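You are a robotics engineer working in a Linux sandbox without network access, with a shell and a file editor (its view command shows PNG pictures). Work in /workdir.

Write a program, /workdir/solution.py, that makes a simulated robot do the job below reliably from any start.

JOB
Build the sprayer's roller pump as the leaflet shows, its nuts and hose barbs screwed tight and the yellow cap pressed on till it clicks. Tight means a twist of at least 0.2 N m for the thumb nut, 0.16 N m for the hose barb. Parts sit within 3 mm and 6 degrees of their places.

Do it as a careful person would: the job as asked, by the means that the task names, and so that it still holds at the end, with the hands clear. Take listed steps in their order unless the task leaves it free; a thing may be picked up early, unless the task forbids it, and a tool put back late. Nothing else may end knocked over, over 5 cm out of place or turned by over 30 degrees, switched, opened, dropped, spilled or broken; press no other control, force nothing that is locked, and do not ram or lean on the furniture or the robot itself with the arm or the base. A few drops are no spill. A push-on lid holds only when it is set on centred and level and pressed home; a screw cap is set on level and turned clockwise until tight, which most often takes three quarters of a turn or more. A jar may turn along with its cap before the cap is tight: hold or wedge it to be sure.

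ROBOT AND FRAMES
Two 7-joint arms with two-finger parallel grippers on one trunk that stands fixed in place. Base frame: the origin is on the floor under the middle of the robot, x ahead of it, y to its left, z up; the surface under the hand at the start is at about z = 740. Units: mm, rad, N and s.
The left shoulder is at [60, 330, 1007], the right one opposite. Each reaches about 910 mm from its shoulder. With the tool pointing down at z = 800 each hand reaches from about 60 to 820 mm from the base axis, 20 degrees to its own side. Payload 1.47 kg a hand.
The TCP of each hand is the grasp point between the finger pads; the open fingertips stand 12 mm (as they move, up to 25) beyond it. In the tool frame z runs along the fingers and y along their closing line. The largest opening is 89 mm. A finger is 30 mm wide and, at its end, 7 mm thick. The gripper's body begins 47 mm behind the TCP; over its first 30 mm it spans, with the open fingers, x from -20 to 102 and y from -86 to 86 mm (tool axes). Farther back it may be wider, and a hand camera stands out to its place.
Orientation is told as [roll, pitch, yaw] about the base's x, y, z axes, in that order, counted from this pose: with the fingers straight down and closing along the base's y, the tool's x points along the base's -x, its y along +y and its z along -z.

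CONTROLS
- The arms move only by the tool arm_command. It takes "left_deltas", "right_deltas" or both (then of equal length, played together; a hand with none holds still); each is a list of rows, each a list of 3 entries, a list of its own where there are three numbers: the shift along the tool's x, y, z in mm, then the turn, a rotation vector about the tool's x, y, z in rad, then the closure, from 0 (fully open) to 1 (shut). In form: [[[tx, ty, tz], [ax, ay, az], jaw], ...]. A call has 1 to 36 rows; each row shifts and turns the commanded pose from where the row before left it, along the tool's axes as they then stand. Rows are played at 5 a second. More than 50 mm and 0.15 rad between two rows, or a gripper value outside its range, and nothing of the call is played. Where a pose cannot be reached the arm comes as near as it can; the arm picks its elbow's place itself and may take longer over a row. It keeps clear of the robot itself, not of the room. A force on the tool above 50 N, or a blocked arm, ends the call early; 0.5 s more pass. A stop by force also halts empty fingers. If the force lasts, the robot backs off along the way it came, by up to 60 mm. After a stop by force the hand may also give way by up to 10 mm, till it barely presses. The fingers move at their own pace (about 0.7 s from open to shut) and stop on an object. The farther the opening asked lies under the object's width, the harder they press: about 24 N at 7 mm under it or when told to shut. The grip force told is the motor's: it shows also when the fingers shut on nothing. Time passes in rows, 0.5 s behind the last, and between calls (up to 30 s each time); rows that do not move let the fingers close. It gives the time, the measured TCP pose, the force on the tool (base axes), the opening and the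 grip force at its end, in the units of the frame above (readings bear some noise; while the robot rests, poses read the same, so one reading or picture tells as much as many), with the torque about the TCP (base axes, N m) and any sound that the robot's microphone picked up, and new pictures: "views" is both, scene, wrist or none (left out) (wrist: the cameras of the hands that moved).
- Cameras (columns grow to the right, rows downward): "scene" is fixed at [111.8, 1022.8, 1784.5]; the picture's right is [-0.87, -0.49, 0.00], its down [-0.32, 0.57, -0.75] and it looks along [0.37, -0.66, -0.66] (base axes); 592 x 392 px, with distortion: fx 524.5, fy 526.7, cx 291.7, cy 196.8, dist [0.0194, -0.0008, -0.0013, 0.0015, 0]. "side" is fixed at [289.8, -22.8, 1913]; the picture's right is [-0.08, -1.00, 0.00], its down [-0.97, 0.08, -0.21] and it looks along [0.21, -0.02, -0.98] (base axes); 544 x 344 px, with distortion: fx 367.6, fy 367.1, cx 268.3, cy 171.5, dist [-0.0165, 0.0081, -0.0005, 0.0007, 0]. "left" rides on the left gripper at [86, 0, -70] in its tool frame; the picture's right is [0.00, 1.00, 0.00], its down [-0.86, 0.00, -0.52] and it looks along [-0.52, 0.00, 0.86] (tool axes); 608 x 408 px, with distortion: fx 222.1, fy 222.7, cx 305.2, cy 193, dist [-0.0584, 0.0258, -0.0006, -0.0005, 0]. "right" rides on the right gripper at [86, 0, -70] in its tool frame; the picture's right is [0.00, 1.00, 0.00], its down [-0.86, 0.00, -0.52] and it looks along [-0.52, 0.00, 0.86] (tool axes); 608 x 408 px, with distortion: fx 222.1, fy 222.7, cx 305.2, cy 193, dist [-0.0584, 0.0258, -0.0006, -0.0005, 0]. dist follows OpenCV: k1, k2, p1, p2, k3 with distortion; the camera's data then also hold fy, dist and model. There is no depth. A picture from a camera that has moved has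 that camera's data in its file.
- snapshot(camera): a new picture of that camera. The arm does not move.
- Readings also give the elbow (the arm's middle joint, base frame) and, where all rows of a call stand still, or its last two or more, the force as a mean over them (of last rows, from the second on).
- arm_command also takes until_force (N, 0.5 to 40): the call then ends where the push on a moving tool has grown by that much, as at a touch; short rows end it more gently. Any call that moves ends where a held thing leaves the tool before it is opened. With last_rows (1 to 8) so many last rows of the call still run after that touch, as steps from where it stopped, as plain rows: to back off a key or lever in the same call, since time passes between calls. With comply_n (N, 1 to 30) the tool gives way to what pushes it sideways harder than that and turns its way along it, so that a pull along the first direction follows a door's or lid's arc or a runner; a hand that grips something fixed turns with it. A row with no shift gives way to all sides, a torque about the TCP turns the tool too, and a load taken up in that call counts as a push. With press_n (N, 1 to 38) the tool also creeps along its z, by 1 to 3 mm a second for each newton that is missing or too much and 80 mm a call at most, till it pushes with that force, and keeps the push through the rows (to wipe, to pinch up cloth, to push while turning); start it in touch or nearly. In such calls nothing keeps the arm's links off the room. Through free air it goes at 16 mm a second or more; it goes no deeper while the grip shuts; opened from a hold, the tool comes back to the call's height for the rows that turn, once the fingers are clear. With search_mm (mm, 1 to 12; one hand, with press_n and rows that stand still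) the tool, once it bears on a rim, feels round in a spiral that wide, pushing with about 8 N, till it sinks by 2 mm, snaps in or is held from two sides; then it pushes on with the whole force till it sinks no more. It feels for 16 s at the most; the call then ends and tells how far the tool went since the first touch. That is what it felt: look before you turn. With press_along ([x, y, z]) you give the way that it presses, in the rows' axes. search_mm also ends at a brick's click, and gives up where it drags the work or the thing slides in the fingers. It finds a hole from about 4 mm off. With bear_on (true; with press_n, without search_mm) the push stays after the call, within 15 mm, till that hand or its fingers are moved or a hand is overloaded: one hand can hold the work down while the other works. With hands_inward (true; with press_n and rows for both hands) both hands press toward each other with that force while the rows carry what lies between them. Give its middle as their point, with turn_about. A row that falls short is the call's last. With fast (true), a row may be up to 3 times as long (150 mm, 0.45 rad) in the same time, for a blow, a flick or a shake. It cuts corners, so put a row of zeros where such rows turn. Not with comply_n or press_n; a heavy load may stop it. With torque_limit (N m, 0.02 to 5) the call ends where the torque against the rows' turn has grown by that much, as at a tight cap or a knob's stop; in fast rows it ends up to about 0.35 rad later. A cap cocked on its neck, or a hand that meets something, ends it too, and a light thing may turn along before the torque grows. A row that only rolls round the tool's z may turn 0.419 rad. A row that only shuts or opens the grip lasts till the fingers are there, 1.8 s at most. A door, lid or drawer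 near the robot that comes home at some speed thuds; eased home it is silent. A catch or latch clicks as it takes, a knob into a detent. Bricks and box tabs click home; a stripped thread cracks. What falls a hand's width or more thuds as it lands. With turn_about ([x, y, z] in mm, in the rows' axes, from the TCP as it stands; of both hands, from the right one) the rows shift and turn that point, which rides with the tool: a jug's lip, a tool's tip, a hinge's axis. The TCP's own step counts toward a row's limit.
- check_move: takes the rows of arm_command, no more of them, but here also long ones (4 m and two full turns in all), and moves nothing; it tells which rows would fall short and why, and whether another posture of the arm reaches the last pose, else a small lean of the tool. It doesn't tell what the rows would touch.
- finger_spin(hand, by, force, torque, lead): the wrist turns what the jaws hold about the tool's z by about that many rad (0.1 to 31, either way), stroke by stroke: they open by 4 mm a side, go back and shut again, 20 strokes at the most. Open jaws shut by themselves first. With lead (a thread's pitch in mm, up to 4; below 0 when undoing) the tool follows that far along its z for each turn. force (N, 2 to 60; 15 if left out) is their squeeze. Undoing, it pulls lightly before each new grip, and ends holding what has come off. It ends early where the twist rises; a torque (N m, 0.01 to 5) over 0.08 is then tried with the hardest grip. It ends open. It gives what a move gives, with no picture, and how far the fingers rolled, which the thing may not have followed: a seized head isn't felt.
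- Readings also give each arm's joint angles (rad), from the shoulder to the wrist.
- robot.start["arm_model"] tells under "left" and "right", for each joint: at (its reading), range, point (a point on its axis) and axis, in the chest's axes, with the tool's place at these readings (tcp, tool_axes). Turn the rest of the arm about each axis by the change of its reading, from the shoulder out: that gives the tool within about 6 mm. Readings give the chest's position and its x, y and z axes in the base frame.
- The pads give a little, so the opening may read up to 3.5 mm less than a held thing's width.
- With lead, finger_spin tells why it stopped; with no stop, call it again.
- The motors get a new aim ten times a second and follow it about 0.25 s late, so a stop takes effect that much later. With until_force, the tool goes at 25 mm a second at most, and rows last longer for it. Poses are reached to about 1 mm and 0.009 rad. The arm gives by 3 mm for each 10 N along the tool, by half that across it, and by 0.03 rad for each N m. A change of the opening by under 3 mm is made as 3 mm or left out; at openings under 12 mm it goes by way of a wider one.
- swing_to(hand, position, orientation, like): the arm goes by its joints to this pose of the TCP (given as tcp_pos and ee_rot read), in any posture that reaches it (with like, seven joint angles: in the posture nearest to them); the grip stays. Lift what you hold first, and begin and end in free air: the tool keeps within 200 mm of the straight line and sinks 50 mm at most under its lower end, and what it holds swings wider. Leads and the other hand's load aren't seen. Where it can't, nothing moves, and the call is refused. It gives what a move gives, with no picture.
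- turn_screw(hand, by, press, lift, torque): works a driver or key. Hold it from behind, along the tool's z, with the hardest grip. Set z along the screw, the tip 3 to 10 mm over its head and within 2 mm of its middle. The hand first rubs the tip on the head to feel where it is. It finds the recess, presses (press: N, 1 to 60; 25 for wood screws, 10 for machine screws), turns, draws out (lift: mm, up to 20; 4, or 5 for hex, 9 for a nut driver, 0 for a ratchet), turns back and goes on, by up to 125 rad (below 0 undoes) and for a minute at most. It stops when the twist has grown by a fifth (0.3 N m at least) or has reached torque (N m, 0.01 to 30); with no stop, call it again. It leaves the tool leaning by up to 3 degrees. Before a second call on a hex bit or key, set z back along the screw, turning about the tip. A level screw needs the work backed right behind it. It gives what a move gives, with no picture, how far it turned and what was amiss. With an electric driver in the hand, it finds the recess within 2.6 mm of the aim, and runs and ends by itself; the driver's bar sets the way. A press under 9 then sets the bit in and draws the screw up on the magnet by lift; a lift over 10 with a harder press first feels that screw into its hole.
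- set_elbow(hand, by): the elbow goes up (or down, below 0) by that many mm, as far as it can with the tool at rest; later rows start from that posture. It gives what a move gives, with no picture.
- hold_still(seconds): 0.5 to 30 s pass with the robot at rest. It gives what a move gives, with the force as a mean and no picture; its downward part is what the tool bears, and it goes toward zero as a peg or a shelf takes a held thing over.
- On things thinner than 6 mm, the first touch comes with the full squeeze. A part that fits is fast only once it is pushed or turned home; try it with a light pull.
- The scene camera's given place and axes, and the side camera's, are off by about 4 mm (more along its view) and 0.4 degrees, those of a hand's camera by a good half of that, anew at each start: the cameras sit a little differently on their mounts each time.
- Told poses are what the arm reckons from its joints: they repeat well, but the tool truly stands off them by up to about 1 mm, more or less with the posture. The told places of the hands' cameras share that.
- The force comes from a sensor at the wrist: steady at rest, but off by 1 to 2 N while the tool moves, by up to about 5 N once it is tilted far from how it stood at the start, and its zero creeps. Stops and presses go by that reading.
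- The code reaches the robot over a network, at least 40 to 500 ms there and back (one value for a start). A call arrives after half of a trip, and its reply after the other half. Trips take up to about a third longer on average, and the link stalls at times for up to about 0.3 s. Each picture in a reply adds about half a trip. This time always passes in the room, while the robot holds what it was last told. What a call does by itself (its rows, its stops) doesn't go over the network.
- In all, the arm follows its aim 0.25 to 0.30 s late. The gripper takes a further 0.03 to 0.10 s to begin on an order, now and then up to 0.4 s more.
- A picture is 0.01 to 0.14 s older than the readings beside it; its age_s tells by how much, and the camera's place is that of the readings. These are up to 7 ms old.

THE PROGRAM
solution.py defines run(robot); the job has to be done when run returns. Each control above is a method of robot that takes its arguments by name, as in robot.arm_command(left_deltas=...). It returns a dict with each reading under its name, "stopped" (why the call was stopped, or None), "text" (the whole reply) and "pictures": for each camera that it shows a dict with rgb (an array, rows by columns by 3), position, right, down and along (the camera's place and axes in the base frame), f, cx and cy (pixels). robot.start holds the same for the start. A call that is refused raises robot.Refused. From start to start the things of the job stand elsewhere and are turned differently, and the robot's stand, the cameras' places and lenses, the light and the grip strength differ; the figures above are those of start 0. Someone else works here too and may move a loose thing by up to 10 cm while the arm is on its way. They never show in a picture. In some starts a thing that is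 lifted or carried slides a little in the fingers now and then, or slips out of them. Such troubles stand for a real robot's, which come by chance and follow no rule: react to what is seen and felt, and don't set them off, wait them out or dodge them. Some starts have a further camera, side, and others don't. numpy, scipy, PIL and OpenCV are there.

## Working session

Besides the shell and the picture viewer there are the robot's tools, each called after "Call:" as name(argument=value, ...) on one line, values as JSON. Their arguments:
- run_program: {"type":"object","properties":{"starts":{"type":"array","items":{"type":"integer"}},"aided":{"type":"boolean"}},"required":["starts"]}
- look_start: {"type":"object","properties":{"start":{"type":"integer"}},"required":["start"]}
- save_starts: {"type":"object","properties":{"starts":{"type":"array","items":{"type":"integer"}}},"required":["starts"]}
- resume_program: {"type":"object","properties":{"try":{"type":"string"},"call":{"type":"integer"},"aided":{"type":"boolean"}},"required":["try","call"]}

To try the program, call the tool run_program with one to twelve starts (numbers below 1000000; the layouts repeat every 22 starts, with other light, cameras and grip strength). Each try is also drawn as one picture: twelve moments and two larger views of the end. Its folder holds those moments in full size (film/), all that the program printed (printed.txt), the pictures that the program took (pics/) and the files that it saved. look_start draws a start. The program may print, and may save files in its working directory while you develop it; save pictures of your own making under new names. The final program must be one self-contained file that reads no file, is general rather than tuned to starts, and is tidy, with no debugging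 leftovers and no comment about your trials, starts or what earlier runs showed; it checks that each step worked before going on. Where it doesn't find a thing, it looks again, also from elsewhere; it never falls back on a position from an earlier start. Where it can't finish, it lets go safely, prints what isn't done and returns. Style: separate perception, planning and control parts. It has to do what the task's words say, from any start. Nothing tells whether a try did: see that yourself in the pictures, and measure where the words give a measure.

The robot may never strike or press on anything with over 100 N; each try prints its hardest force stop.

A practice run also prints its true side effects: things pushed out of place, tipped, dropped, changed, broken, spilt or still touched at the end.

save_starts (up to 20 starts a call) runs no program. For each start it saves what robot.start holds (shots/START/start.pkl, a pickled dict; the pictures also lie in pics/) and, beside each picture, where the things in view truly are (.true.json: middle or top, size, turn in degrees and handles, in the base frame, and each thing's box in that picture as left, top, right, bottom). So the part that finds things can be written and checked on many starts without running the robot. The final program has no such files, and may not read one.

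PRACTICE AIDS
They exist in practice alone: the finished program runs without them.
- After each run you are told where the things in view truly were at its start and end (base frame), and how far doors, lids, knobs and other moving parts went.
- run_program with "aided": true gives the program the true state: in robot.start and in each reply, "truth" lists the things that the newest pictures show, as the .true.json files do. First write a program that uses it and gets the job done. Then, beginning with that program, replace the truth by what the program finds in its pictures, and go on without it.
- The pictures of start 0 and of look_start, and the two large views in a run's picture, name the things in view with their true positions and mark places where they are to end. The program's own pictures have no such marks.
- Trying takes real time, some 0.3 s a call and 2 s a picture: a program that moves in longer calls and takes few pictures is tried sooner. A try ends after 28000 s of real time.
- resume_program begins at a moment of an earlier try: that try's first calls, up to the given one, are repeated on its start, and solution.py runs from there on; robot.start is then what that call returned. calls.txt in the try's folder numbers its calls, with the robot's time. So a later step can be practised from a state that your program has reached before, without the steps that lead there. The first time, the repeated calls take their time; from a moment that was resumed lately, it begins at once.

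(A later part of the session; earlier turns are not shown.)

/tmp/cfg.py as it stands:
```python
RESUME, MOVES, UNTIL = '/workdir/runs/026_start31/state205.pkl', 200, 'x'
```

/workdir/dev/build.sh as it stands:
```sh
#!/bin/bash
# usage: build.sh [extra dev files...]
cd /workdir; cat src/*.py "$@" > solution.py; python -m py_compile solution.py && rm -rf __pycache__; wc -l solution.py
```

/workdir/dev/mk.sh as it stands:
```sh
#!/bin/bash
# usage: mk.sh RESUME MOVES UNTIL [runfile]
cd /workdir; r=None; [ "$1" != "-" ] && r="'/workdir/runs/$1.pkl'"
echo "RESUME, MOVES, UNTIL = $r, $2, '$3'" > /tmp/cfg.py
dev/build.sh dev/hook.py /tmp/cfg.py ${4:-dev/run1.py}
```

```bash
cd /workdir; cat src/40_control* src/45_hands*
```

```text
# ======================================================================================================================
# Control
# ======================================================================================================================

SIDES = {'left': 1, 'right': -1}
WIDEST = 89.0
SQUEEZE = 8.0
CREEP = 3.2
GIVE = 0.6
WRIST_END = 2.75
STILL = (np.zeros(3), np.zeros(3))


class Setback(Exception):
    """A step did not work; the job may go on with another try."""


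class Rig:
    """The robot, its two arms and its latest readings."""

    def __init__(self, robot):
        self.robot, self.reading, self.sounds = robot, robot.start, []
        chest = frame(robot.start['chest position'], np.transpose(robot.start['chest axes']))
        self.arms = {hand: Arm(self, hand, Kinematics(robot.start['arm_model'][hand], chest))
                     for hand in SIDES}

    def call(self, control, **arguments):
        try:
            reply = getattr(self.robot, control)(**arguments)
        except self.robot.Refused as refusal:
            raise Setback(f'{control} was refused: {refusal}') from None
        self.reading = {**self.reading, **reply}
        self.sounds += [reply['heard']] if reply.get('heard') else []
        return reply


class Arm:
    """An arm with its gripper and camera. aim is the commanded pose, from which the next rows count."""

    def __init__(self, rig, hand, kinematics):
        self.rig, self.hand, self.kinematics = rig, hand, kinematics
        self.camera = Camera(rig.reading['pictures'][hand], self.tool)
        self.aim, self.opening = self.tool, WIDEST

    def read(self, name):
        return np.array(self.rig.reading[f'{self.hand}_{name}'])

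    @property
    def tool(self):
        return frame(self.read('tcp_pos'), Rotation.from_euler('xyz', self.read('ee_rot')).as_matrix() @ TOOL_DOWN)

    @property
    def width(self):
        return float(self.read('width'))

    @property
    def tip_height(self):
        return self.tool[2, 3] - fingertip(self.width)

    def view(self, reply):
        return View(reply['pictures'][self.hand], self.camera, self.tool, self.width)

    def look(self):
        return self.view(self.rig.call('snapshot', camera=self.hand))

    def play(self, steps, **options):
        """Plays shifts and turns that are given in base axes. Returns the reply."""
        rows, aim = [], self.aim
        for shift, spin in steps:
            rows.append([(shift @ aim[:3, :3]).tolist(), (spin @ aim[:3, :3]).tolist(), 1 - self.opening / WIDEST])
            aim = shifted(turned(aim, spin), shift)
        reply = self.rig.call('arm_command', **{f'{self.hand}_deltas': rows}, **options)
        if reply['stopped']:
            aim = self.tool
        elif 'press_n' in options:
            aim = self.tool @ frame(GIVE * options['press_n'] * Z)
        self.aim = aim
        return reply

    def correct_aim(self):
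        """In free air the tool stands at its aim, but for a little scatter."""
        shift, spin = offset(self.aim, self.tool)
        share = 1.0 if norm(shift) > 1.4 or norm(spin) > 0.02 else 0.2
        self.aim = shifted(turned(self.aim, share * spin), share * shift)

    def head_for(self, goal, step, **options):
        """Moves the tool along a straight line. Returns the reply."""
        shift, spin = offset(self.aim, goal)
        count = int(np.clip(np.ceil(max(norm(shift) / step, norm(spin) / 0.12)), 1, 35))
        return self.play([(shift / count, spin / count)] * count + [STILL], **options)

    def check_arrival(self, goal, reply):
        if reply['stopped'] or norm(goal[:3, 3] - self.tool[:3, 3]) > 8:
            raise Setback(f"the {self.hand} arm did not get there: {reply['stopped'] or 'it fell short'}")

    def move(self, goal, step=25.0):
        reply = self.head_for(goal, step)
        self.correct_aim()
        self.check_arrival(goal, reply)

    def rise(self, height, step=15.0):
        """Goes straight up by that much, or as far as the arm reaches."""
        goals = [shifted(self.tool, part * Z) for part in np.linspace(height, min(height, 10), 9)]
        fine = self.kinematics.solve(goals)[1]
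        self.move(goals[int(fine.argmax()) if fine.any() else -1], step)

    def swing(self, goal, posture=None, halvings=2):
        """Goes to a pose by the joints; if the robot finds no way there, by way of the posture halfway."""
        posture = self.kinematics.solve(goal)[0][0] if posture is None else posture
        orientation = Rotation.from_matrix(goal[:3, :3] @ TOOL_DOWN).as_euler('xyz')
        try:
            reply = self.rig.call('swing_to', hand=self.hand, position=goal[:3, 3].tolist(),
                                  orientation=orientation.tolist(), like=posture.tolist())
        except Setback:
            if not halvings:
                raise
            halfway = (self.read('joint angles') + posture) / 2
            self.swing(self.kinematics.forward(halfway[None])[0][0], halfway, halvings - 1)
            self.swing(goal, posture, halvings - 1)
            return
        if reply['stopped']:
            self.play([STILL] * 2)
        self.aim = self.tool if reply['stopped'] else goal
        self.check_arrival(goal, reply)

    def feel(self, goal, force=4.0, step=4.0):
        """Moves toward the goal until the tool touches something. Returns how far short of the goal it stopped."""
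        way = unit(goal[:3, 3] - self.tool[:3, 3])
        self.head_for(goal, step, until_force=force)
        return float(way @ (goal[:3, 3] - self.tool[:3, 3]))

    def press(self, distance, force):
        """Creeps along the tool, giving way sideways, for as long as it takes to go that far and bear on."""
        return self.play([STILL] * min(36, int(max(distance, 0) / CREEP) + 5), press_n=force, comply_n=1.5)

    def feel_round(self, force):
        """Seeks the hole on whose rim the held part bears."""
        return self.play([STILL] * 2, press_n=force, search_mm=4)

    def wiggle(self, force):
        """Turns a little to and fro while pressing on."""
        spins = [share * 0.015 * self.aim[:3, 2] for share in [1] * 4 + [-1] * 8 + [1] * 4]
        return self.play([(np.zeros(3), spin) for spin in spins], press_n=force, comply_n=1.5)

    def wring(self, drag, force):
        """Presses straight down, drags sideways, and twists to and fro there."""
        options = dict(press_n=force, press_along=(-Z @ self.aim[:3, :3]).tolist())
        twists = [(np.zeros(3), way * 0.08 * Z) for way in (1, 1, -1, -1, -1, -1, 1, 1)]
        self.play([STILL] * 6, **options)
        self.play([(drag / 3, np.zeros(3))] * 3 + twists * 4, **options)

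    def open_to(self, opening):
        self.opening = float(np.clip(opening, 0, WIDEST))
        self.play([STILL])

    def grip(self, width):
        self.open_to(width - SQUEEZE)

    def holds(self, width):
        return -4.5 < self.width - width < 2

    def roll(self, angle, step=0.41, lead=0.0, **options):
        """Turns the tool about its z, clockwise if above 0, and follows a thread. Returns the reply."""
        count = int(np.clip(np.ceil(abs(angle) / step), 1, 36))
        spin = self.aim[:3, 2] * angle / count
        return self.play([(spin * lead / (2 * np.pi), spin)] * count, **options)

    def wrist_room(self, way):
        """How far the wrist lets the tool turn clockwise (way 1) or anticlockwise (way -1)."""
        sense = np.sign(self.kinematics.axes[6] @ self.kinematics.tool[:3, 2])
        return WRIST_END - way * sense * self.read('joint angles')[6]

    @property
    def twist(self):
        """The torque with which the tool turns something clockwise."""
        return float(-self.read('wrist_torque') @ self.tool[:3, 2])


@dataclass
class Hold:
    """A part in the fingers: its pose in the tool frame, and its width between them."""
    thing: Thing
    in_tool: np.ndarray
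    width: float

    def follow(self, tool):
        self.thing.pose = tool @ self.in_tool
        return self.thing

    def tool_for(self, pose):
        return pose @ inverse(self.in_tool)

    def seen(self, view, others, across, along, pitch):
        """The part as the view shows it, given how far it may have slid and tipped; and the share of edges borne out."""
        thing, axes = Thing(self.thing.kind, view.tool @ self.in_tool), block_diag(*[view.tool[:3, :3]] * 2)
        spread = axes @ np.diag([across, 0.3, along, 0.005, pitch, 0.03]) ** 2 @ axes.T
        return thing, fit([thing], spread, [view], others)


class Hands:
    """Moves the arms about the bench, one at work and the other parked, and takes and leaves parts."""

    def __init__(self, rig, world, planner):
        self.rig, self.world, self.planner = rig, world, planner
        self.arm, self.hold = rig.arms['left'], None

    def park(self):
        side = SIDES[self.arm.hand]
        self.travel(tool_pose([330, side * 480, 1020], np.pi + side * (np.pi / 2 + 0.5)))

    def use(self, hand):
        if self.arm.hand != hand:
            self.park()
            self.arm = self.rig.arms[hand]
        return self.arm

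    def travel(self, goal):
        """Takes the tool to a pose, or as near as it reaches, over everything in between."""
        arm = self.arm
        goal = arm.kinematics.within_reach(goal)
        load = apply(self.hold.in_tool, self.hold.thing.kind.shape.corners) if self.hold else None
        first, *poses = self.planner.way(arm.hand, arm.tool, arm.read('joint angles'), goal, arm.width, load)
        if norm(first[:3, 3] - arm.tool[:3, 3]) > 1:
            arm.move(first)
        for pose in poses:
            arm.swing(pose)
        if norm(goal[:3, 3] - arm.tool[:3, 3]) > 2:
            arm.move(goal)
        self.check_grip()

    def check_grip(self):
        if self.hold and not self.arm.holds(self.hold.width):
            raise Setback(f'the {self.hold.thing.kind.name} has left the fingers')

    def check_hold(self, view):
        """Corrects the held part's place in the fingers from a view. It may have slid down a little, but no more."""
        hold = self.hold
        self.check_grip()
        thing, edges = hold.seen(view, self.world.things, 3.0, 5.0, 0.1)
        middle = apply(hold.in_tool, thing.kind.shape.middle)
        shift, sight = apply(inverse(view.tool), thing.middle) - middle, middle - CAMERA_IN_TOOL
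        slide = shift[2] - shift[0] * sight[2] / sight[0]
        pitch = offset(hold.in_tool, inverse(view.tool) @ thing.pose)[1][1]
        if edges < 0.35 or abs(pitch) > 0.2 or abs(slide) > max(4.0, GRIPS[thing.kind].depth / 2):
            raise Setback(f'the {thing.kind.name} has shifted in the fingers')
        if slide > 2:
            hold.in_tool = shifted(hold.in_tool, slide * Z)
        hold.in_tool = inverse(view.tool) @ hold.seen(view, self.world.things, 1.0, 0.2, 0.005)[0].pose

    def pick(self, plan):
        """Takes a part up. Returns False, without touching it, if it turns out to rest otherwise than planned for."""
        arm, thing, grasp = self.use(plan.hand), plan.thing, plan.grasp
        from_middle, hover = grasp.tool[:3, 3] - thing.middle, shifted(grasp.tool, 60 * Z)
        self.travel(self.planner.lookout(arm.hand, thing, hover))
        arm.open_to(grasp.opening)
        facing = thing.axis
        if not self.world.confirm(thing, [arm.look()]):
            self.world.loose.remove(thing)
            raise Setback(f'the {thing.kind.name} is not where it was')
        if abs(facing[2] - thing.axis[2]) > 0.2 or facing @ thing.axis < 0:
            return False
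        swivel = turn_onto(facing, thing.axis) if abs(facing[2]) < 0.95 else np.eye(3)
        goal = frame(thing.middle + swivel @ from_middle, swivel @ grasp.tool[:3, :3])
        if norm(offset(arm.tool, hover)[1]) > 0.1 or arm.tool[2, 3] > hover[2, 3] + 10:
            self.travel(shifted(goal, 60 * Z))
        tips = apply(goal, gripper_skin(round(grasp.opening))[0])[:, 2].min()
        arm.move(shifted(goal, (thing.corners[:, 2].max() + 8 - tips) * Z))
        if arm.feel(goal, step=5) > 2:
            self.world.loose.remove(thing)
            raise Setback(f'the fingers touched something by the {thing.kind.name}')
        arm.grip(grasp.width)
        self.world.loose.remove(thing)
        if not grasp.width - 4.5 < arm.width < grasp.span + 2:
            arm.open_to(grasp.opening)
            raise Setback(f'the fingers missed the {thing.kind.name}')
        closing = arm.tool[:3, 1]
        centred = shifted(thing.pose, closing * (closing @ (arm.tool[:3, 3] - thing.middle)))
        self.hold = Hold(thing, inverse(arm.tool) @ centred, grasp.width if grasp.neat else arm.width + 1)
        arm.rise(30, 10)
        self.check_grip()
        return True

    def set_down(self, release):
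        """Sets the held part on the table, with the tool at release or where the part touches before."""
        arm, hold = self.arm, self.hold
        self.travel(shifted(release, 25 * Z))
        arm.feel(shifted(release, -3 * Z), 3, 2.5)
        self.check_grip()
        self.let_go(6)
        hold.thing.rest_at(release @ hold.in_tool)
        self.world.loose.append(hold.thing)
        arm.rise(50)

    def let_go(self, gap):
        self.arm.open_to(self.hold.width + 2 * gap)
        self.hold = None

    def withdraw(self):
        """After a setback: goes up out of whatever the tool is in, and sets down what it still holds."""
        arm = self.arm
        if self.hold and not arm.holds(self.hold.width):
            self.let_go(3.5)
        if arm.tip_height < TABLE + SHAFT_TOP:
            arm.rise(55, 8)
        if self.hold:
            width = self.hold.width
            plan = self.planner.put_away(arm.hand, self.hold.follow(arm.tool), Grasp(arm.tool, width, width))
            if not plan:
                raise Setback(f'there is no room to set the {self.hold.thing.kind.name} down')
            self.planner.shun(plan)
            self.set_down(plan.release)

    def stand_clear(self):
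        """Sets down what is still held right where it is, and parks."""
        arm = self.arm
        if self.hold:
            arm.feel(shifted(arm.tool, (TABLE - arm.tip_height) * Z))
            self.let_go(6)
            arm.rise(60)
        self.park()
```

```bash
cd /workdir; cat src/50_job*; cat dev/hook.py dev/run1.py
```

```text
# ======================================================================================================================
# The job
# ======================================================================================================================

SURVEY = ((-220, 100), (-220, 380), (-50, 380), (110, 350), (110, 90), (-50, 130))
SURVEY_TURNS = (0.0, 0.7, -0.7)
PUSH = 8.0
MOVES_PER_PART = 16


def find_pump(rig):
    """Finds the pump body in the first pictures, or else from other places high over the bench."""
    views = [arm.view(rig.robot.start) for arm in rig.arms.values()]
    lookouts = itertools.product((0.0, 0.8, -0.8), rig.arms.values())
    while not (found := [thing for score, thing in detect([PUMP], views, []) if score > DOUBTFUL]):
        facing, arm = next(lookouts, (None, None))
        if not arm:
            raise Setback('the pump body is not to be found')
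        arm.swing(tool_pose([450, SIDES[arm.hand] * 250, 1080], facing, 0.5))
        views.append(arm.look())
    return found[0]


class Builder:
    """Builds the pump seat by seat, and looks and plans anew after each move."""

    def __init__(self, rig, pump):
        self.rig, self.world = rig, World(pump)
        self.planner = Planner(self.world, {hand: arm.kinematics for hand, arm in rig.arms.items()})
        self.hands = Hands(rig, self.world, self.planner)
        self.open_seats = list(SEATS)
        self.surveys, self.map_stale, self.rollers_settled = 0, True, False

    def look_from(self, poses):
        views = []
        for pose in poses:
            self.hands.travel(pose)
            if self.hands.arm.opening < WIDEST:
                self.hands.arm.open_to(WIDEST)
            views.append(self.hands.arm.look())
        return views

    def look_at_pump(self):
        """Close views of the pump from four sides."""
        base = self.world.pump.pose[:3, 3]
        bearing = azimuth(base - self.hands.arm.kinematics.shoulder)
        return self.look_from(tool_pose(base + 160 * Z, bearing + (quarter + 2.5) * np.pi / 2) for quarter in range(4))

    def look_round(self, arm):
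        """Views of the arm's half of the bench, from other sides each time, and of the pump.

        The first views of the pump also tell how the camera sits on its mount.
        """
        pump, side = self.world.pump, SIDES[arm.hand]
        facing = side * SURVEY_TURNS[self.surveys % len(SURVEY_TURNS)]
        wide = self.look_from(tool_pose(pump.pose[:3, 3] + [x, side * y, 220], facing, 0.4) for x, y in SURVEY)
        close = self.look_at_pump()
        if not self.surveys:
            pump.pose[2, 3] = TABLE
            fit([pump], resting_spread(pump, height=0.05), close, spans=(7, 5, 4, 3, 2, 1.5, 1.5), camera=arm.camera)
            for view in wide:
                view.remount()
        return wide + close

    def survey(self):
        """Maps the bench anew. Where parts are lacking, it takes a closer look at what might be one of them."""
        world, hands = self.world, self.hands
        order = sorted(self.rig.arms, key=lambda hand: hand != hands.arm.hand, reverse=not self.surveys)
        views = [view for hand in order for view in self.look_round(hands.use(hand))]
        world.map_bench(views)
        self.surveys += 1
        kind = self.open_seats[0].kind
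        for thing in [thing for thing in world.doubtful if thing.kind is kind][:3]:
            if world.lacking(kind):
                arm = hands.use(min(order, key=lambda hand: norm(thing.middle - self.planner.arms[hand].shoulder)))
                hands.travel(self.planner.lookout(arm.hand, thing))
                views.append(arm.look())
                world.add_found([kind], views, world.loose)
        for seat in [seat for seat in self.open_seats if seat.kind is kind and seat.rim]:
            if world.lacking(kind) and self.shows_in_seat(seat, views) > 0.65:
                self.mark_seated(seat, seat.pose(world))
        self.map_stale = False

    def shows_in_seat(self, seat, views):
        """From 0 if the views show the seat empty to 1 if they show the part sunk into it."""
        thing = Thing(seat.kind, seat.pose(self.world))
        close = best_views(apply(thing.pose, (seat.kind.height + 2) * Z), views, [self.world.rotor], 3) or views
        return self.world.end_face_share(thing, close)

    def mark_seated(self, seat, pose):
        self.world.seated.append(Thing(seat.kind, pose))
        self.open_seats.remove(seat)

    def advance(self):
        """Makes one move toward filling the next seats."""
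        world, kind = self.world, self.open_seats[0].kind
        things = [thing for thing in world.loose if thing.kind is kind]
        if kind is PLATE and not self.rollers_settled:
            self.settle_rollers()
            return
        if not things or self.map_stale:
            self.survey()
            return
        plan = self.planner.plan(things, [seat for seat in self.open_seats if seat.kind is kind], self.hands.arm.hand)
        if not plan:
            raise Setback(f'there is no way to fetch the {kind.name}')
        spin = azimuth(plan.goal[:3, 0]) - azimuth(world.pump.pose[:3, 0])
        try:
            if not self.hands.pick(plan):
                return
            if plan.seat:
                self.insert(plan.seat, spin)
            else:
                self.hands.set_down(plan.release)
        except Setback:
            self.planner.shun(plan)
            raise

    def insert(self, seat, spin):
        """Brings the held part into its seat, turned by spin against the pump, and makes it fast."""
        hands, world = self.hands, self.world
        arm, hold = hands.arm, hands.hold

        def tool_at(height):
            return hold.tool_for(shifted(turned(seat.pose(world), Z * spin), (height - seat.height) * Z))

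        def short():
            return arm.tool[2, 3] - tool_at(seat.release)[2, 3]

        hands.travel(tool_at(seat.entry + 45))
        for height in (8, 3):
            view = arm.look()
            hands.check_hold(view)
            if world.locate_pump([view], [hold.follow(arm.tool)]) < 0.25:
                raise Setback('the pump does not show where it should')
            arm.move(tool_at(seat.entry + height))
        arm.press(short(), PUSH)
        for coax in (arm.feel_round, arm.wiggle):
            if short() > 2.5:
                coax(PUSH)
                arm.press(short(), PUSH)
        hands.check_grip()
        if short() > 2.5:
            raise Setback(f'the {seat.kind.name} does not go in')
        if seat.kind in THREADS:
            self.screw_in(seat, tool_at(seat.height)[2, 3])
        hands.let_go(3.5)
        self.press_home(seat, turned(seat.pose(world), Z * spin))

    def screw_in(self, seat, bottom):
        """Turns the held part stroke by stroke until it is tight; the tool is at the bottom height by then."""
        arm, thread = self.hands.arm, THREADS[seat.kind]
        place = np.append(seat.pose(self.world)[:2, 3], arm.tool[2, 3])
        strokes = int((place[2] - bottom + 3) * 2 * np.pi / thread.lead / WRIST_END / 1.8) + 4
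        for stroke in range(strokes):
            room_before = arm.wrist_room(1)
            step = 0.41 if place[2] - bottom > 2 + thread.lead else 0.16
            stopped = arm.roll(room_before, step, thread.lead * (stroke > 0), torque_limit=0.1)['stopped']
            place[2] = max(bottom, place[2] - (room_before - arm.wrist_room(1)) * thread.lead / (2 * np.pi))
            zero = self.grip_anew(place, 1)
            if stopped and self.tighten(thread, zero):
                if place[2] - bottom < 3.5:
                    return
                break
        for _ in range(stroke + 2):
            self.grip_anew(place, -1)
            arm.roll(-arm.wrist_room(-1), lead=thread.lead)
            place[2] = arm.tool[2, 3]
        raise Setback(f'the {seat.kind.name} does not screw in as it should')

    def grip_anew(self, place, way):
        """Lets go, winds the wrist back for a stroke one way, and grips again. Returns the twist read when open."""
        arm, width = self.hands.arm, self.hands.hold.width
        arm.open_to(width + 7)
        arm.move(upright(arm.aim, place))
        arm.roll(-way * arm.wrist_room(-way))
        zero = arm.twist
        arm.grip(width)
        self.hands.check_grip()
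        return zero

    def tighten(self, thread, zero):
        """Turns on in small steps until the twist is well over what is asked. Returns whether it got tight."""
        arm, most = self.hands.arm, 0.0
        for _ in range(14):
            arm.roll(0.06)
            most = max(most, arm.twist - zero)
            if most > thread.tight + 0.05:
                break
        return most > thread.tight + 0.01

    def press_home(self, seat, pose):
        """Checks a part that was let go in its seat: by sight if it sinks in, and by pressing on its top."""
        arm, world = self.hands.arm, self.world
        arm.rise(world.pump.pose[2, 3] + seat.top + 30 - arm.tip_height)
        view = arm.look()
        if seat.rim and self.shows_in_seat(seat, [view]) < 0.35:
            raise Setback(f'the {seat.kind.name} does not show in its seat')
        arm.open_to(19 if seat.kind in (PLATE, SEAL, BEARING) else 0)
        level = world.pump.pose[2, 3] + seat.top
        arm.move(upright(arm.aim, np.append(pose[:2, 3], level + fingertip(arm.width) + 10)))
        arm.press(12, PUSH)
        clicked = seat.kind is not CAP or (arm.tip_height > level - 3 and self.press_till_click())
        excess = arm.tip_height - level
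        arm.rise(30)
        if excess < -3:
            raise Setback(f'the {seat.kind.name} is not in its seat')
        if excess > 2.5 or not clicked:
            world.loose.append(Thing(seat.kind, shifted(pose, excess * Z)))
            raise Setback(f'the {seat.kind.name} is not home')
        self.mark_seated(seat, pose)
        if seat.kind in (ROTOR, PLATE):
            world.locate_pump([view])

    def press_till_click(self):
        """Presses ever harder on what the fingers bear on, and eases off. Returns whether it clicked."""
        arm = self.hands.arm

        def clicked():
            return any(word in sound for sound in self.rig.sounds for word in ('snap', 'click'))

        for force in (18, 28, 38):
            if not clicked():
                arm.press(0, force)
        for _ in range(3):
            if not clicked():
                arm.head_for(shifted(arm.aim, -2.5 * Z), 2.5)
        arm.press(0, 2)
        return clicked()

    def settle_rollers(self):
        """Checks the rollers before the plate covers them, and walks those back that bounced outward in their slots."""
        world, hands = self.world, self.hands
        for _ in range(4):
            views = self.look_at_pump()
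            world.locate_rollers(views)
            for seat in [seat for seat in SEATS if seat.kind is ROLLER and self.shows_in_seat(seat, views) < 0.35]:
                place = seat.pose(world)[:3, 3]
                world.seated.remove(min(world.seated, key=lambda thing: norm(thing.pose[:3, 3] - place)))
                self.open_seats.insert(0, seat)
                raise Setback('a slot is empty')
            inward = {thing: (world.rotor.middle - thing.middle) * [1, 1, 0] for thing in world.seated}
            strays = [thing for thing in inward if norm(inward[thing]) > SLOT_RADIUS + 2.4]
            if not strays:
                break
            for roller in strays:
                hand, tool = self.planner.roller_push(roller)
                arm = hands.use(hand)
                hands.travel(shifted(tool, 65 * Z))
                arm.open_to(0)
                arm.move(shifted(tool, 4 * Z))
                arm.wring(3 * unit(inward[roller]), 10)
                arm.rise(65)
        self.rollers_settled = True

    def build(self):
        """Works on until every seat is filled, or until many moves in a row have filled none."""
        moves, left = 0, len(self.open_seats)
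        while self.open_seats and moves < MOVES_PER_PART:
            self.rig.sounds.clear()
            try:
                self.advance()
            except Setback as setback:
                print(f'Setback: {setback}.')
                self.recover()
            moves, left = (moves + 1 if left == len(self.open_seats) else 0), len(self.open_seats)

    def recover(self):
        self.map_stale = True
        for _ in range(4):
            try:
                self.hands.withdraw()
                return
            except Setback as setback:
                print(f'Setback: {setback}.')
        raise Setback('the hand cannot be got clear')


def run(robot):
    rig, open_seats = Rig(robot), SEATS
    try:
        builder = Builder(rig, find_pump(rig))
        open_seats = builder.open_seats
        try:
            builder.build()
        finally:
            builder.hands.stand_clear()
    except Setback as setback:
        print(f'Stopped: {setback}.')
    if open_seats:
        print('Not done:', ', '.join(f'{seat.kind.name} {seat.index + 1}' for seat in open_seats))
    else:
        print('The pump is built.')

import pickle, time, traceback, os, builtins
_LOG = open('log.txt', 'w', buffering=1)
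def print(*a, **k):
    builtins.print(*a, file=_LOG)
    if k.get('loud') or str(a[0]).startswith(('Setback', 'Stopped', 'Not done', 'The pump')): builtins.print(DEV['n'], *a)
np.set_printoptions(precision=2, suppress=True, linewidth=200)
KINDS = {k.name: k for k in PARTS + (PUMP, ROLLER_RACK, ROTOR_BLOCK, TENT)}
NAMES = {'slotted rotor': ROTOR, 'pump roller': ROLLER, 'end plate': PLATE, 'shaft seal': SEAL, 'pump bearing': BEARING, 'thumb nut': NUT, 'hose barb': BARB, 'shaft cap': CAP}
DEV = dict(n=0, truth=[], cpu=time.process_time(), b=None)
def fmt(t):
    return (f"{t.kind.name[:9]}({t.pose[0,3]:.1f},{t.pose[1,3]:.1f},{t.pose[2,3]:.1f}" + (f" tilt {np.degrees(tilt_of(t.pose)):.0f}" if tilt_of(t.pose) > .1
            else f" y{np.degrees(wrap(azimuth(t.pose[:3,0]),t.kind.period)):.1f}" if t.kind.period else '') + ")")
def true_of(thing):
    c = [t for t in DEV['truth'] if NAMES.get(t['name']) is thing.kind]
    return min(c, key=lambda t: norm(thing.middle - t['centre']), default=None)
def note(tag, thing, *more):
    t = true_of(thing)
    print('   #', tag, fmt(thing), *[f'{m:.2f}' if isinstance(m, float) else m for m in more],
          *(['err', thing.middle - t['centre'], 'tilt', t['tilt'], 'yaw', t['yaw']] if t else []))
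def pack(ts): return [(t.kind.name, t.pose, t.kind.shape.solids[0].plan if t.kind.name == 'clutter' else None) for t in ts]
def state(b):
    w = b.world; h = b.hands.hold
    return dict(n=DEV['n'], start={k: v for k, v in b.rig.reading.items() if k not in ('pictures', 'truth')}, pump=w.pump.pose, top=w.bench.top.plan if w.bench else None,
        fixtures=pack(w.fixtures), loose=pack(w.loose), seated=pack(w.seated), seats=[SEATS.index(s) for s in b.open_seats], hand=b.hands.arm.hand,
        surveys=b.surveys, stale=b.map_stale, settled=b.rollers_settled, hold=h and (h.thing.kind.name, h.in_tool, h.width), shunned=b.planner.shunned,
        arms={h: (a.aim, a.opening, a.camera.mount, a.camera.gain) for h, a in b.rig.arms.items()})
_call = Rig.call
def call(self, control, **a):
    DEV['n'] += 1; cpu = time.process_time() - DEV['cpu']
    try: r = _call(self, control, **a)
    except Setback as e: print(DEV['n'], 'REFUSED', e, a); raise
    if 'truth' in r and r.get('pictures'):
        for t in r['truth']:
            old = DEV.setdefault('all', [])
            if DEV['n'] > 60 and not any(o['name'] == t['name'] and norm(np.subtract(o['centre'], t['centre'])) < 5 for o in old) and not (DEV['b'] and DEV['b'].hands.hold and NAMES[t['name']] is DEV['b'].hands.hold.thing.kind and norm(DEV['b'].hands.arm.tool[:3, 3] - t['centre']) < 70):
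                if not (DEV['b'] and any(norm(k.middle - t['centre']) < 8 for k in DEV['b'].world.things)): print('   # TRUE NEW', DEV['n'], t['name'], t['centre'], t['tilt'])
            old.append(t) if not any(o['name'] == t['name'] and norm(np.subtract(o['centre'], t['centre'])) < 5 for o in old) else None
        DEV['truth'] = r['truth']
    h = a.get('hand') or a.get('camera') or ('left' if 'left_deltas' in a else 'right'); arm = self.arms[h]
    if control == 'snapshot':
        p = dict(r['pictures'][h]); p.update(tag=DEV['n'], cam=h, truth=r.get('truth'), read={k: v for k, v in self.reading.items() if k not in ('pictures', 'text', 'truth', 'arm_model')})
        p['st'] = DEV['b'] and state(DEV['b']); p['png'] = cv2.imencode('.png', p.pop('rgb'))[1]
        pickle.dump(p, open(f"shot{DEV['n']}.pkl", 'wb'))
    else:
        opts = {k: v for k, v in a.items() if k not in ('hand', 'position', 'orientation', 'like') and 'deltas' not in k}
        extra = {k: (v.replace('the force on the tool changed by as much as was asked', 'touch').split('; the commanded')[0] if isinstance(v, str) else v) for k, v in r.items() if not k.startswith(('left_', 'right_', 'chest', 'left joints', 'right joints', 'stopped in')) and k not in ('text', 't', 'pictures', 'truth') and v}
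        print(DEV['n'], h[0], control[:5], len(a.get(h + '_deltas', [])) or '', opts or '', f"t{r['t']:.0f}", arm.read('tcp_pos'), 'F', arm.read('contact_force'), 'w', arm.width, 'g', arm.read('grasp_force'), 'tw %.2f' % arm.twist, extra or '', f'cpu{cpu:.1f}' if cpu > 1 else '')
    DEV['cpu'] = time.process_time()
    return r
Rig.call = call
def wrap_(cls, name, after):
    f = getattr(cls, name)
    def g(self, *a, **k):
        r = f(self, *a, **k); after(self, r, *a, **k); return r
    setattr(cls, name, g)
_advance = Builder.advance
def advance(b):
    DEV['b'] = b; pickle.dump(state(b), open(f"state{DEV['n']}.pkl", 'wb')); print('== state', DEV['n'], 'next', b.open_seats[0].kind.name, len(b.open_seats))
    if b.open_seats[0].kind.name == UNTIL or DEV.setdefault('moves', 0) >= MOVES: raise KeyboardInterrupt
    DEV['moves'] += 1
    _advance(b)
Builder.advance = advance
wrap_(World, 'map_bench', lambda w, r, v: print('   # map', [fmt(t) for t in w.things], 'lack', {k.name: w.lacking(k) for k in PARTS if w.lacking(k)}))
wrap_(World, 'locate_pump', lambda w, r, *a: note('pump', w.pump, r, *[fmt(t) for t in w.seated if t.kind in (ROTOR, PLATE)]))
wrap_(Planner, 'plan', lambda P, r, *a: r and print('   # plan', r.hand, fmt(r.thing), 'lean %.0f face %.0f open %.0f/%.0f cost %.1f' % (np.degrees(np.arcsin(r.grasp.tool[2, 0])), np.degrees(azimuth(r.grasp.tool[:3, 0])), r.grasp.opening, r.grasp.width, r.cost), '->', r.seat.index if r.seat else r.release[:3, 3]))
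def confirm(w, thing, views, _f=World.confirm):
    t = Thing(thing.kind, thing.pose); sc = fit([t], resting_spread(t, 3.0), views, w.besides(thing)); note(f"A {DEV['n']}", t, float(sc), 'moved', t.middle - thing.middle)
    return _f(w, thing, views)
World.confirm = confirm
wrap_(World, 'end_face_share', lambda w, r, thing, views: note('top', thing, float(r)))
def check_hold(H, view, _f=Hands.check_hold):
    th = Thing(H.hold.thing.kind, view.tool @ H.hold.in_tool); R = view.tool[:3, :3]; t = true_of(th); out = []
    for pr in ((1, .2, .005), (3, 5, .1)):
        s, e = H.hold.seen(view, H.world.things, *pr); out += ['|', (s.middle - th.middle) @ R, np.degrees(turn_of(s.pose[:3, :3] @ th.pose[:3, :3].T) @ R).round(1), '%.2f' % e]
    print('   # held', DEV['n'], th.kind.name[:5], *out, *(['true', (t['centre'] - th.middle) @ R, 'tilt', t['tilt']] if t else []))
    return _f(H, view)
Hands.check_hold = check_hold
def _touch(arm, r, distance, force):
    b = DEV['b']
    if not b.hands.hold and force == PUSH: print('   # touch', b.open_seats[0].kind.name, '%.1f' % (arm.tip_height - b.world.pump.pose[2, 3] - b.open_seats[0].top))
wrap_(Arm, 'press', _touch)
def restore(robot, fn):
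    s = pickle.load(open(fn, 'rb')); DEV['n'] = s['n']
    for k, v in s['start'].items(): robot.start.setdefault(k, v)
    robot.start['pictures'] = {h: dict(position=Z, right=X, down=Y, along=Z) for h in ('left', 'right')}
    b = Builder(Rig(robot), Thing(PUMP, s['pump'])); w = b.world
    un = lambda ts: [Thing(KINDS[n] if pl is None else Kind('clutter', 1, Shape([Prism(pl, 0, 200)]), 'pale'), p) for n, p, pl in ts]
    w.bench = Bench.__new__(Bench); w.bench.top = Prism(s['top'], -1e4, 1e4)
    w.fixtures, w.loose, w.seated = un(s['fixtures']), un(s['loose']), un(s['seated'])
    b.open_seats = [SEATS[i] for i in s['seats']]; b.hands.arm = b.rig.arms[s['hand']]; b.surveys = s.get('surveys', 1); b.map_stale = s.get('stale', True); b.planner.shunned = s.get('shunned', []); b.rollers_settled = s.get('settled', False)
    for h, a in b.rig.arms.items(): a.aim, a.opening, a.camera.mount, a.camera.gain = s['arms'][h]
    return b
def _rollers(w, r, v):
    ro = [t for t in DEV['truth'] if t['name'] == 'slotted rotor']; f = lambda d: (int(round(np.degrees(azimuth(d)) / 45)) % 8, round(float(norm(d[:2])), 1))
    print('   # radii', [a for _, a in sorted(f(t.middle - w.rotor.middle) for t in w.seated if t.kind is ROLLER)], fmt(w.rotor),
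          *([ro[0]['yaw'], [a for _, a in sorted(f(np.array(t['centre']) - ro[0]['centre']) for t in DEV['truth'] if t['name'] == 'pump roller')]] if ro else []))
wrap_(World, 'locate_rollers', _rollers)
_run = run
def run(robot):
    try:
        if not RESUME: return _run(robot)
        b = restore(robot, RESUME); b.build(); b.hands.stand_clear(); print('The pump: seats left', len(b.open_seats))
    except KeyboardInterrupt: pass
    except Exception: print(traceback.format_exc(), loud=True)
```

```bash
cd /workdir; dev/mk.sh - 200 x
```

```text
2214 solution.py
```

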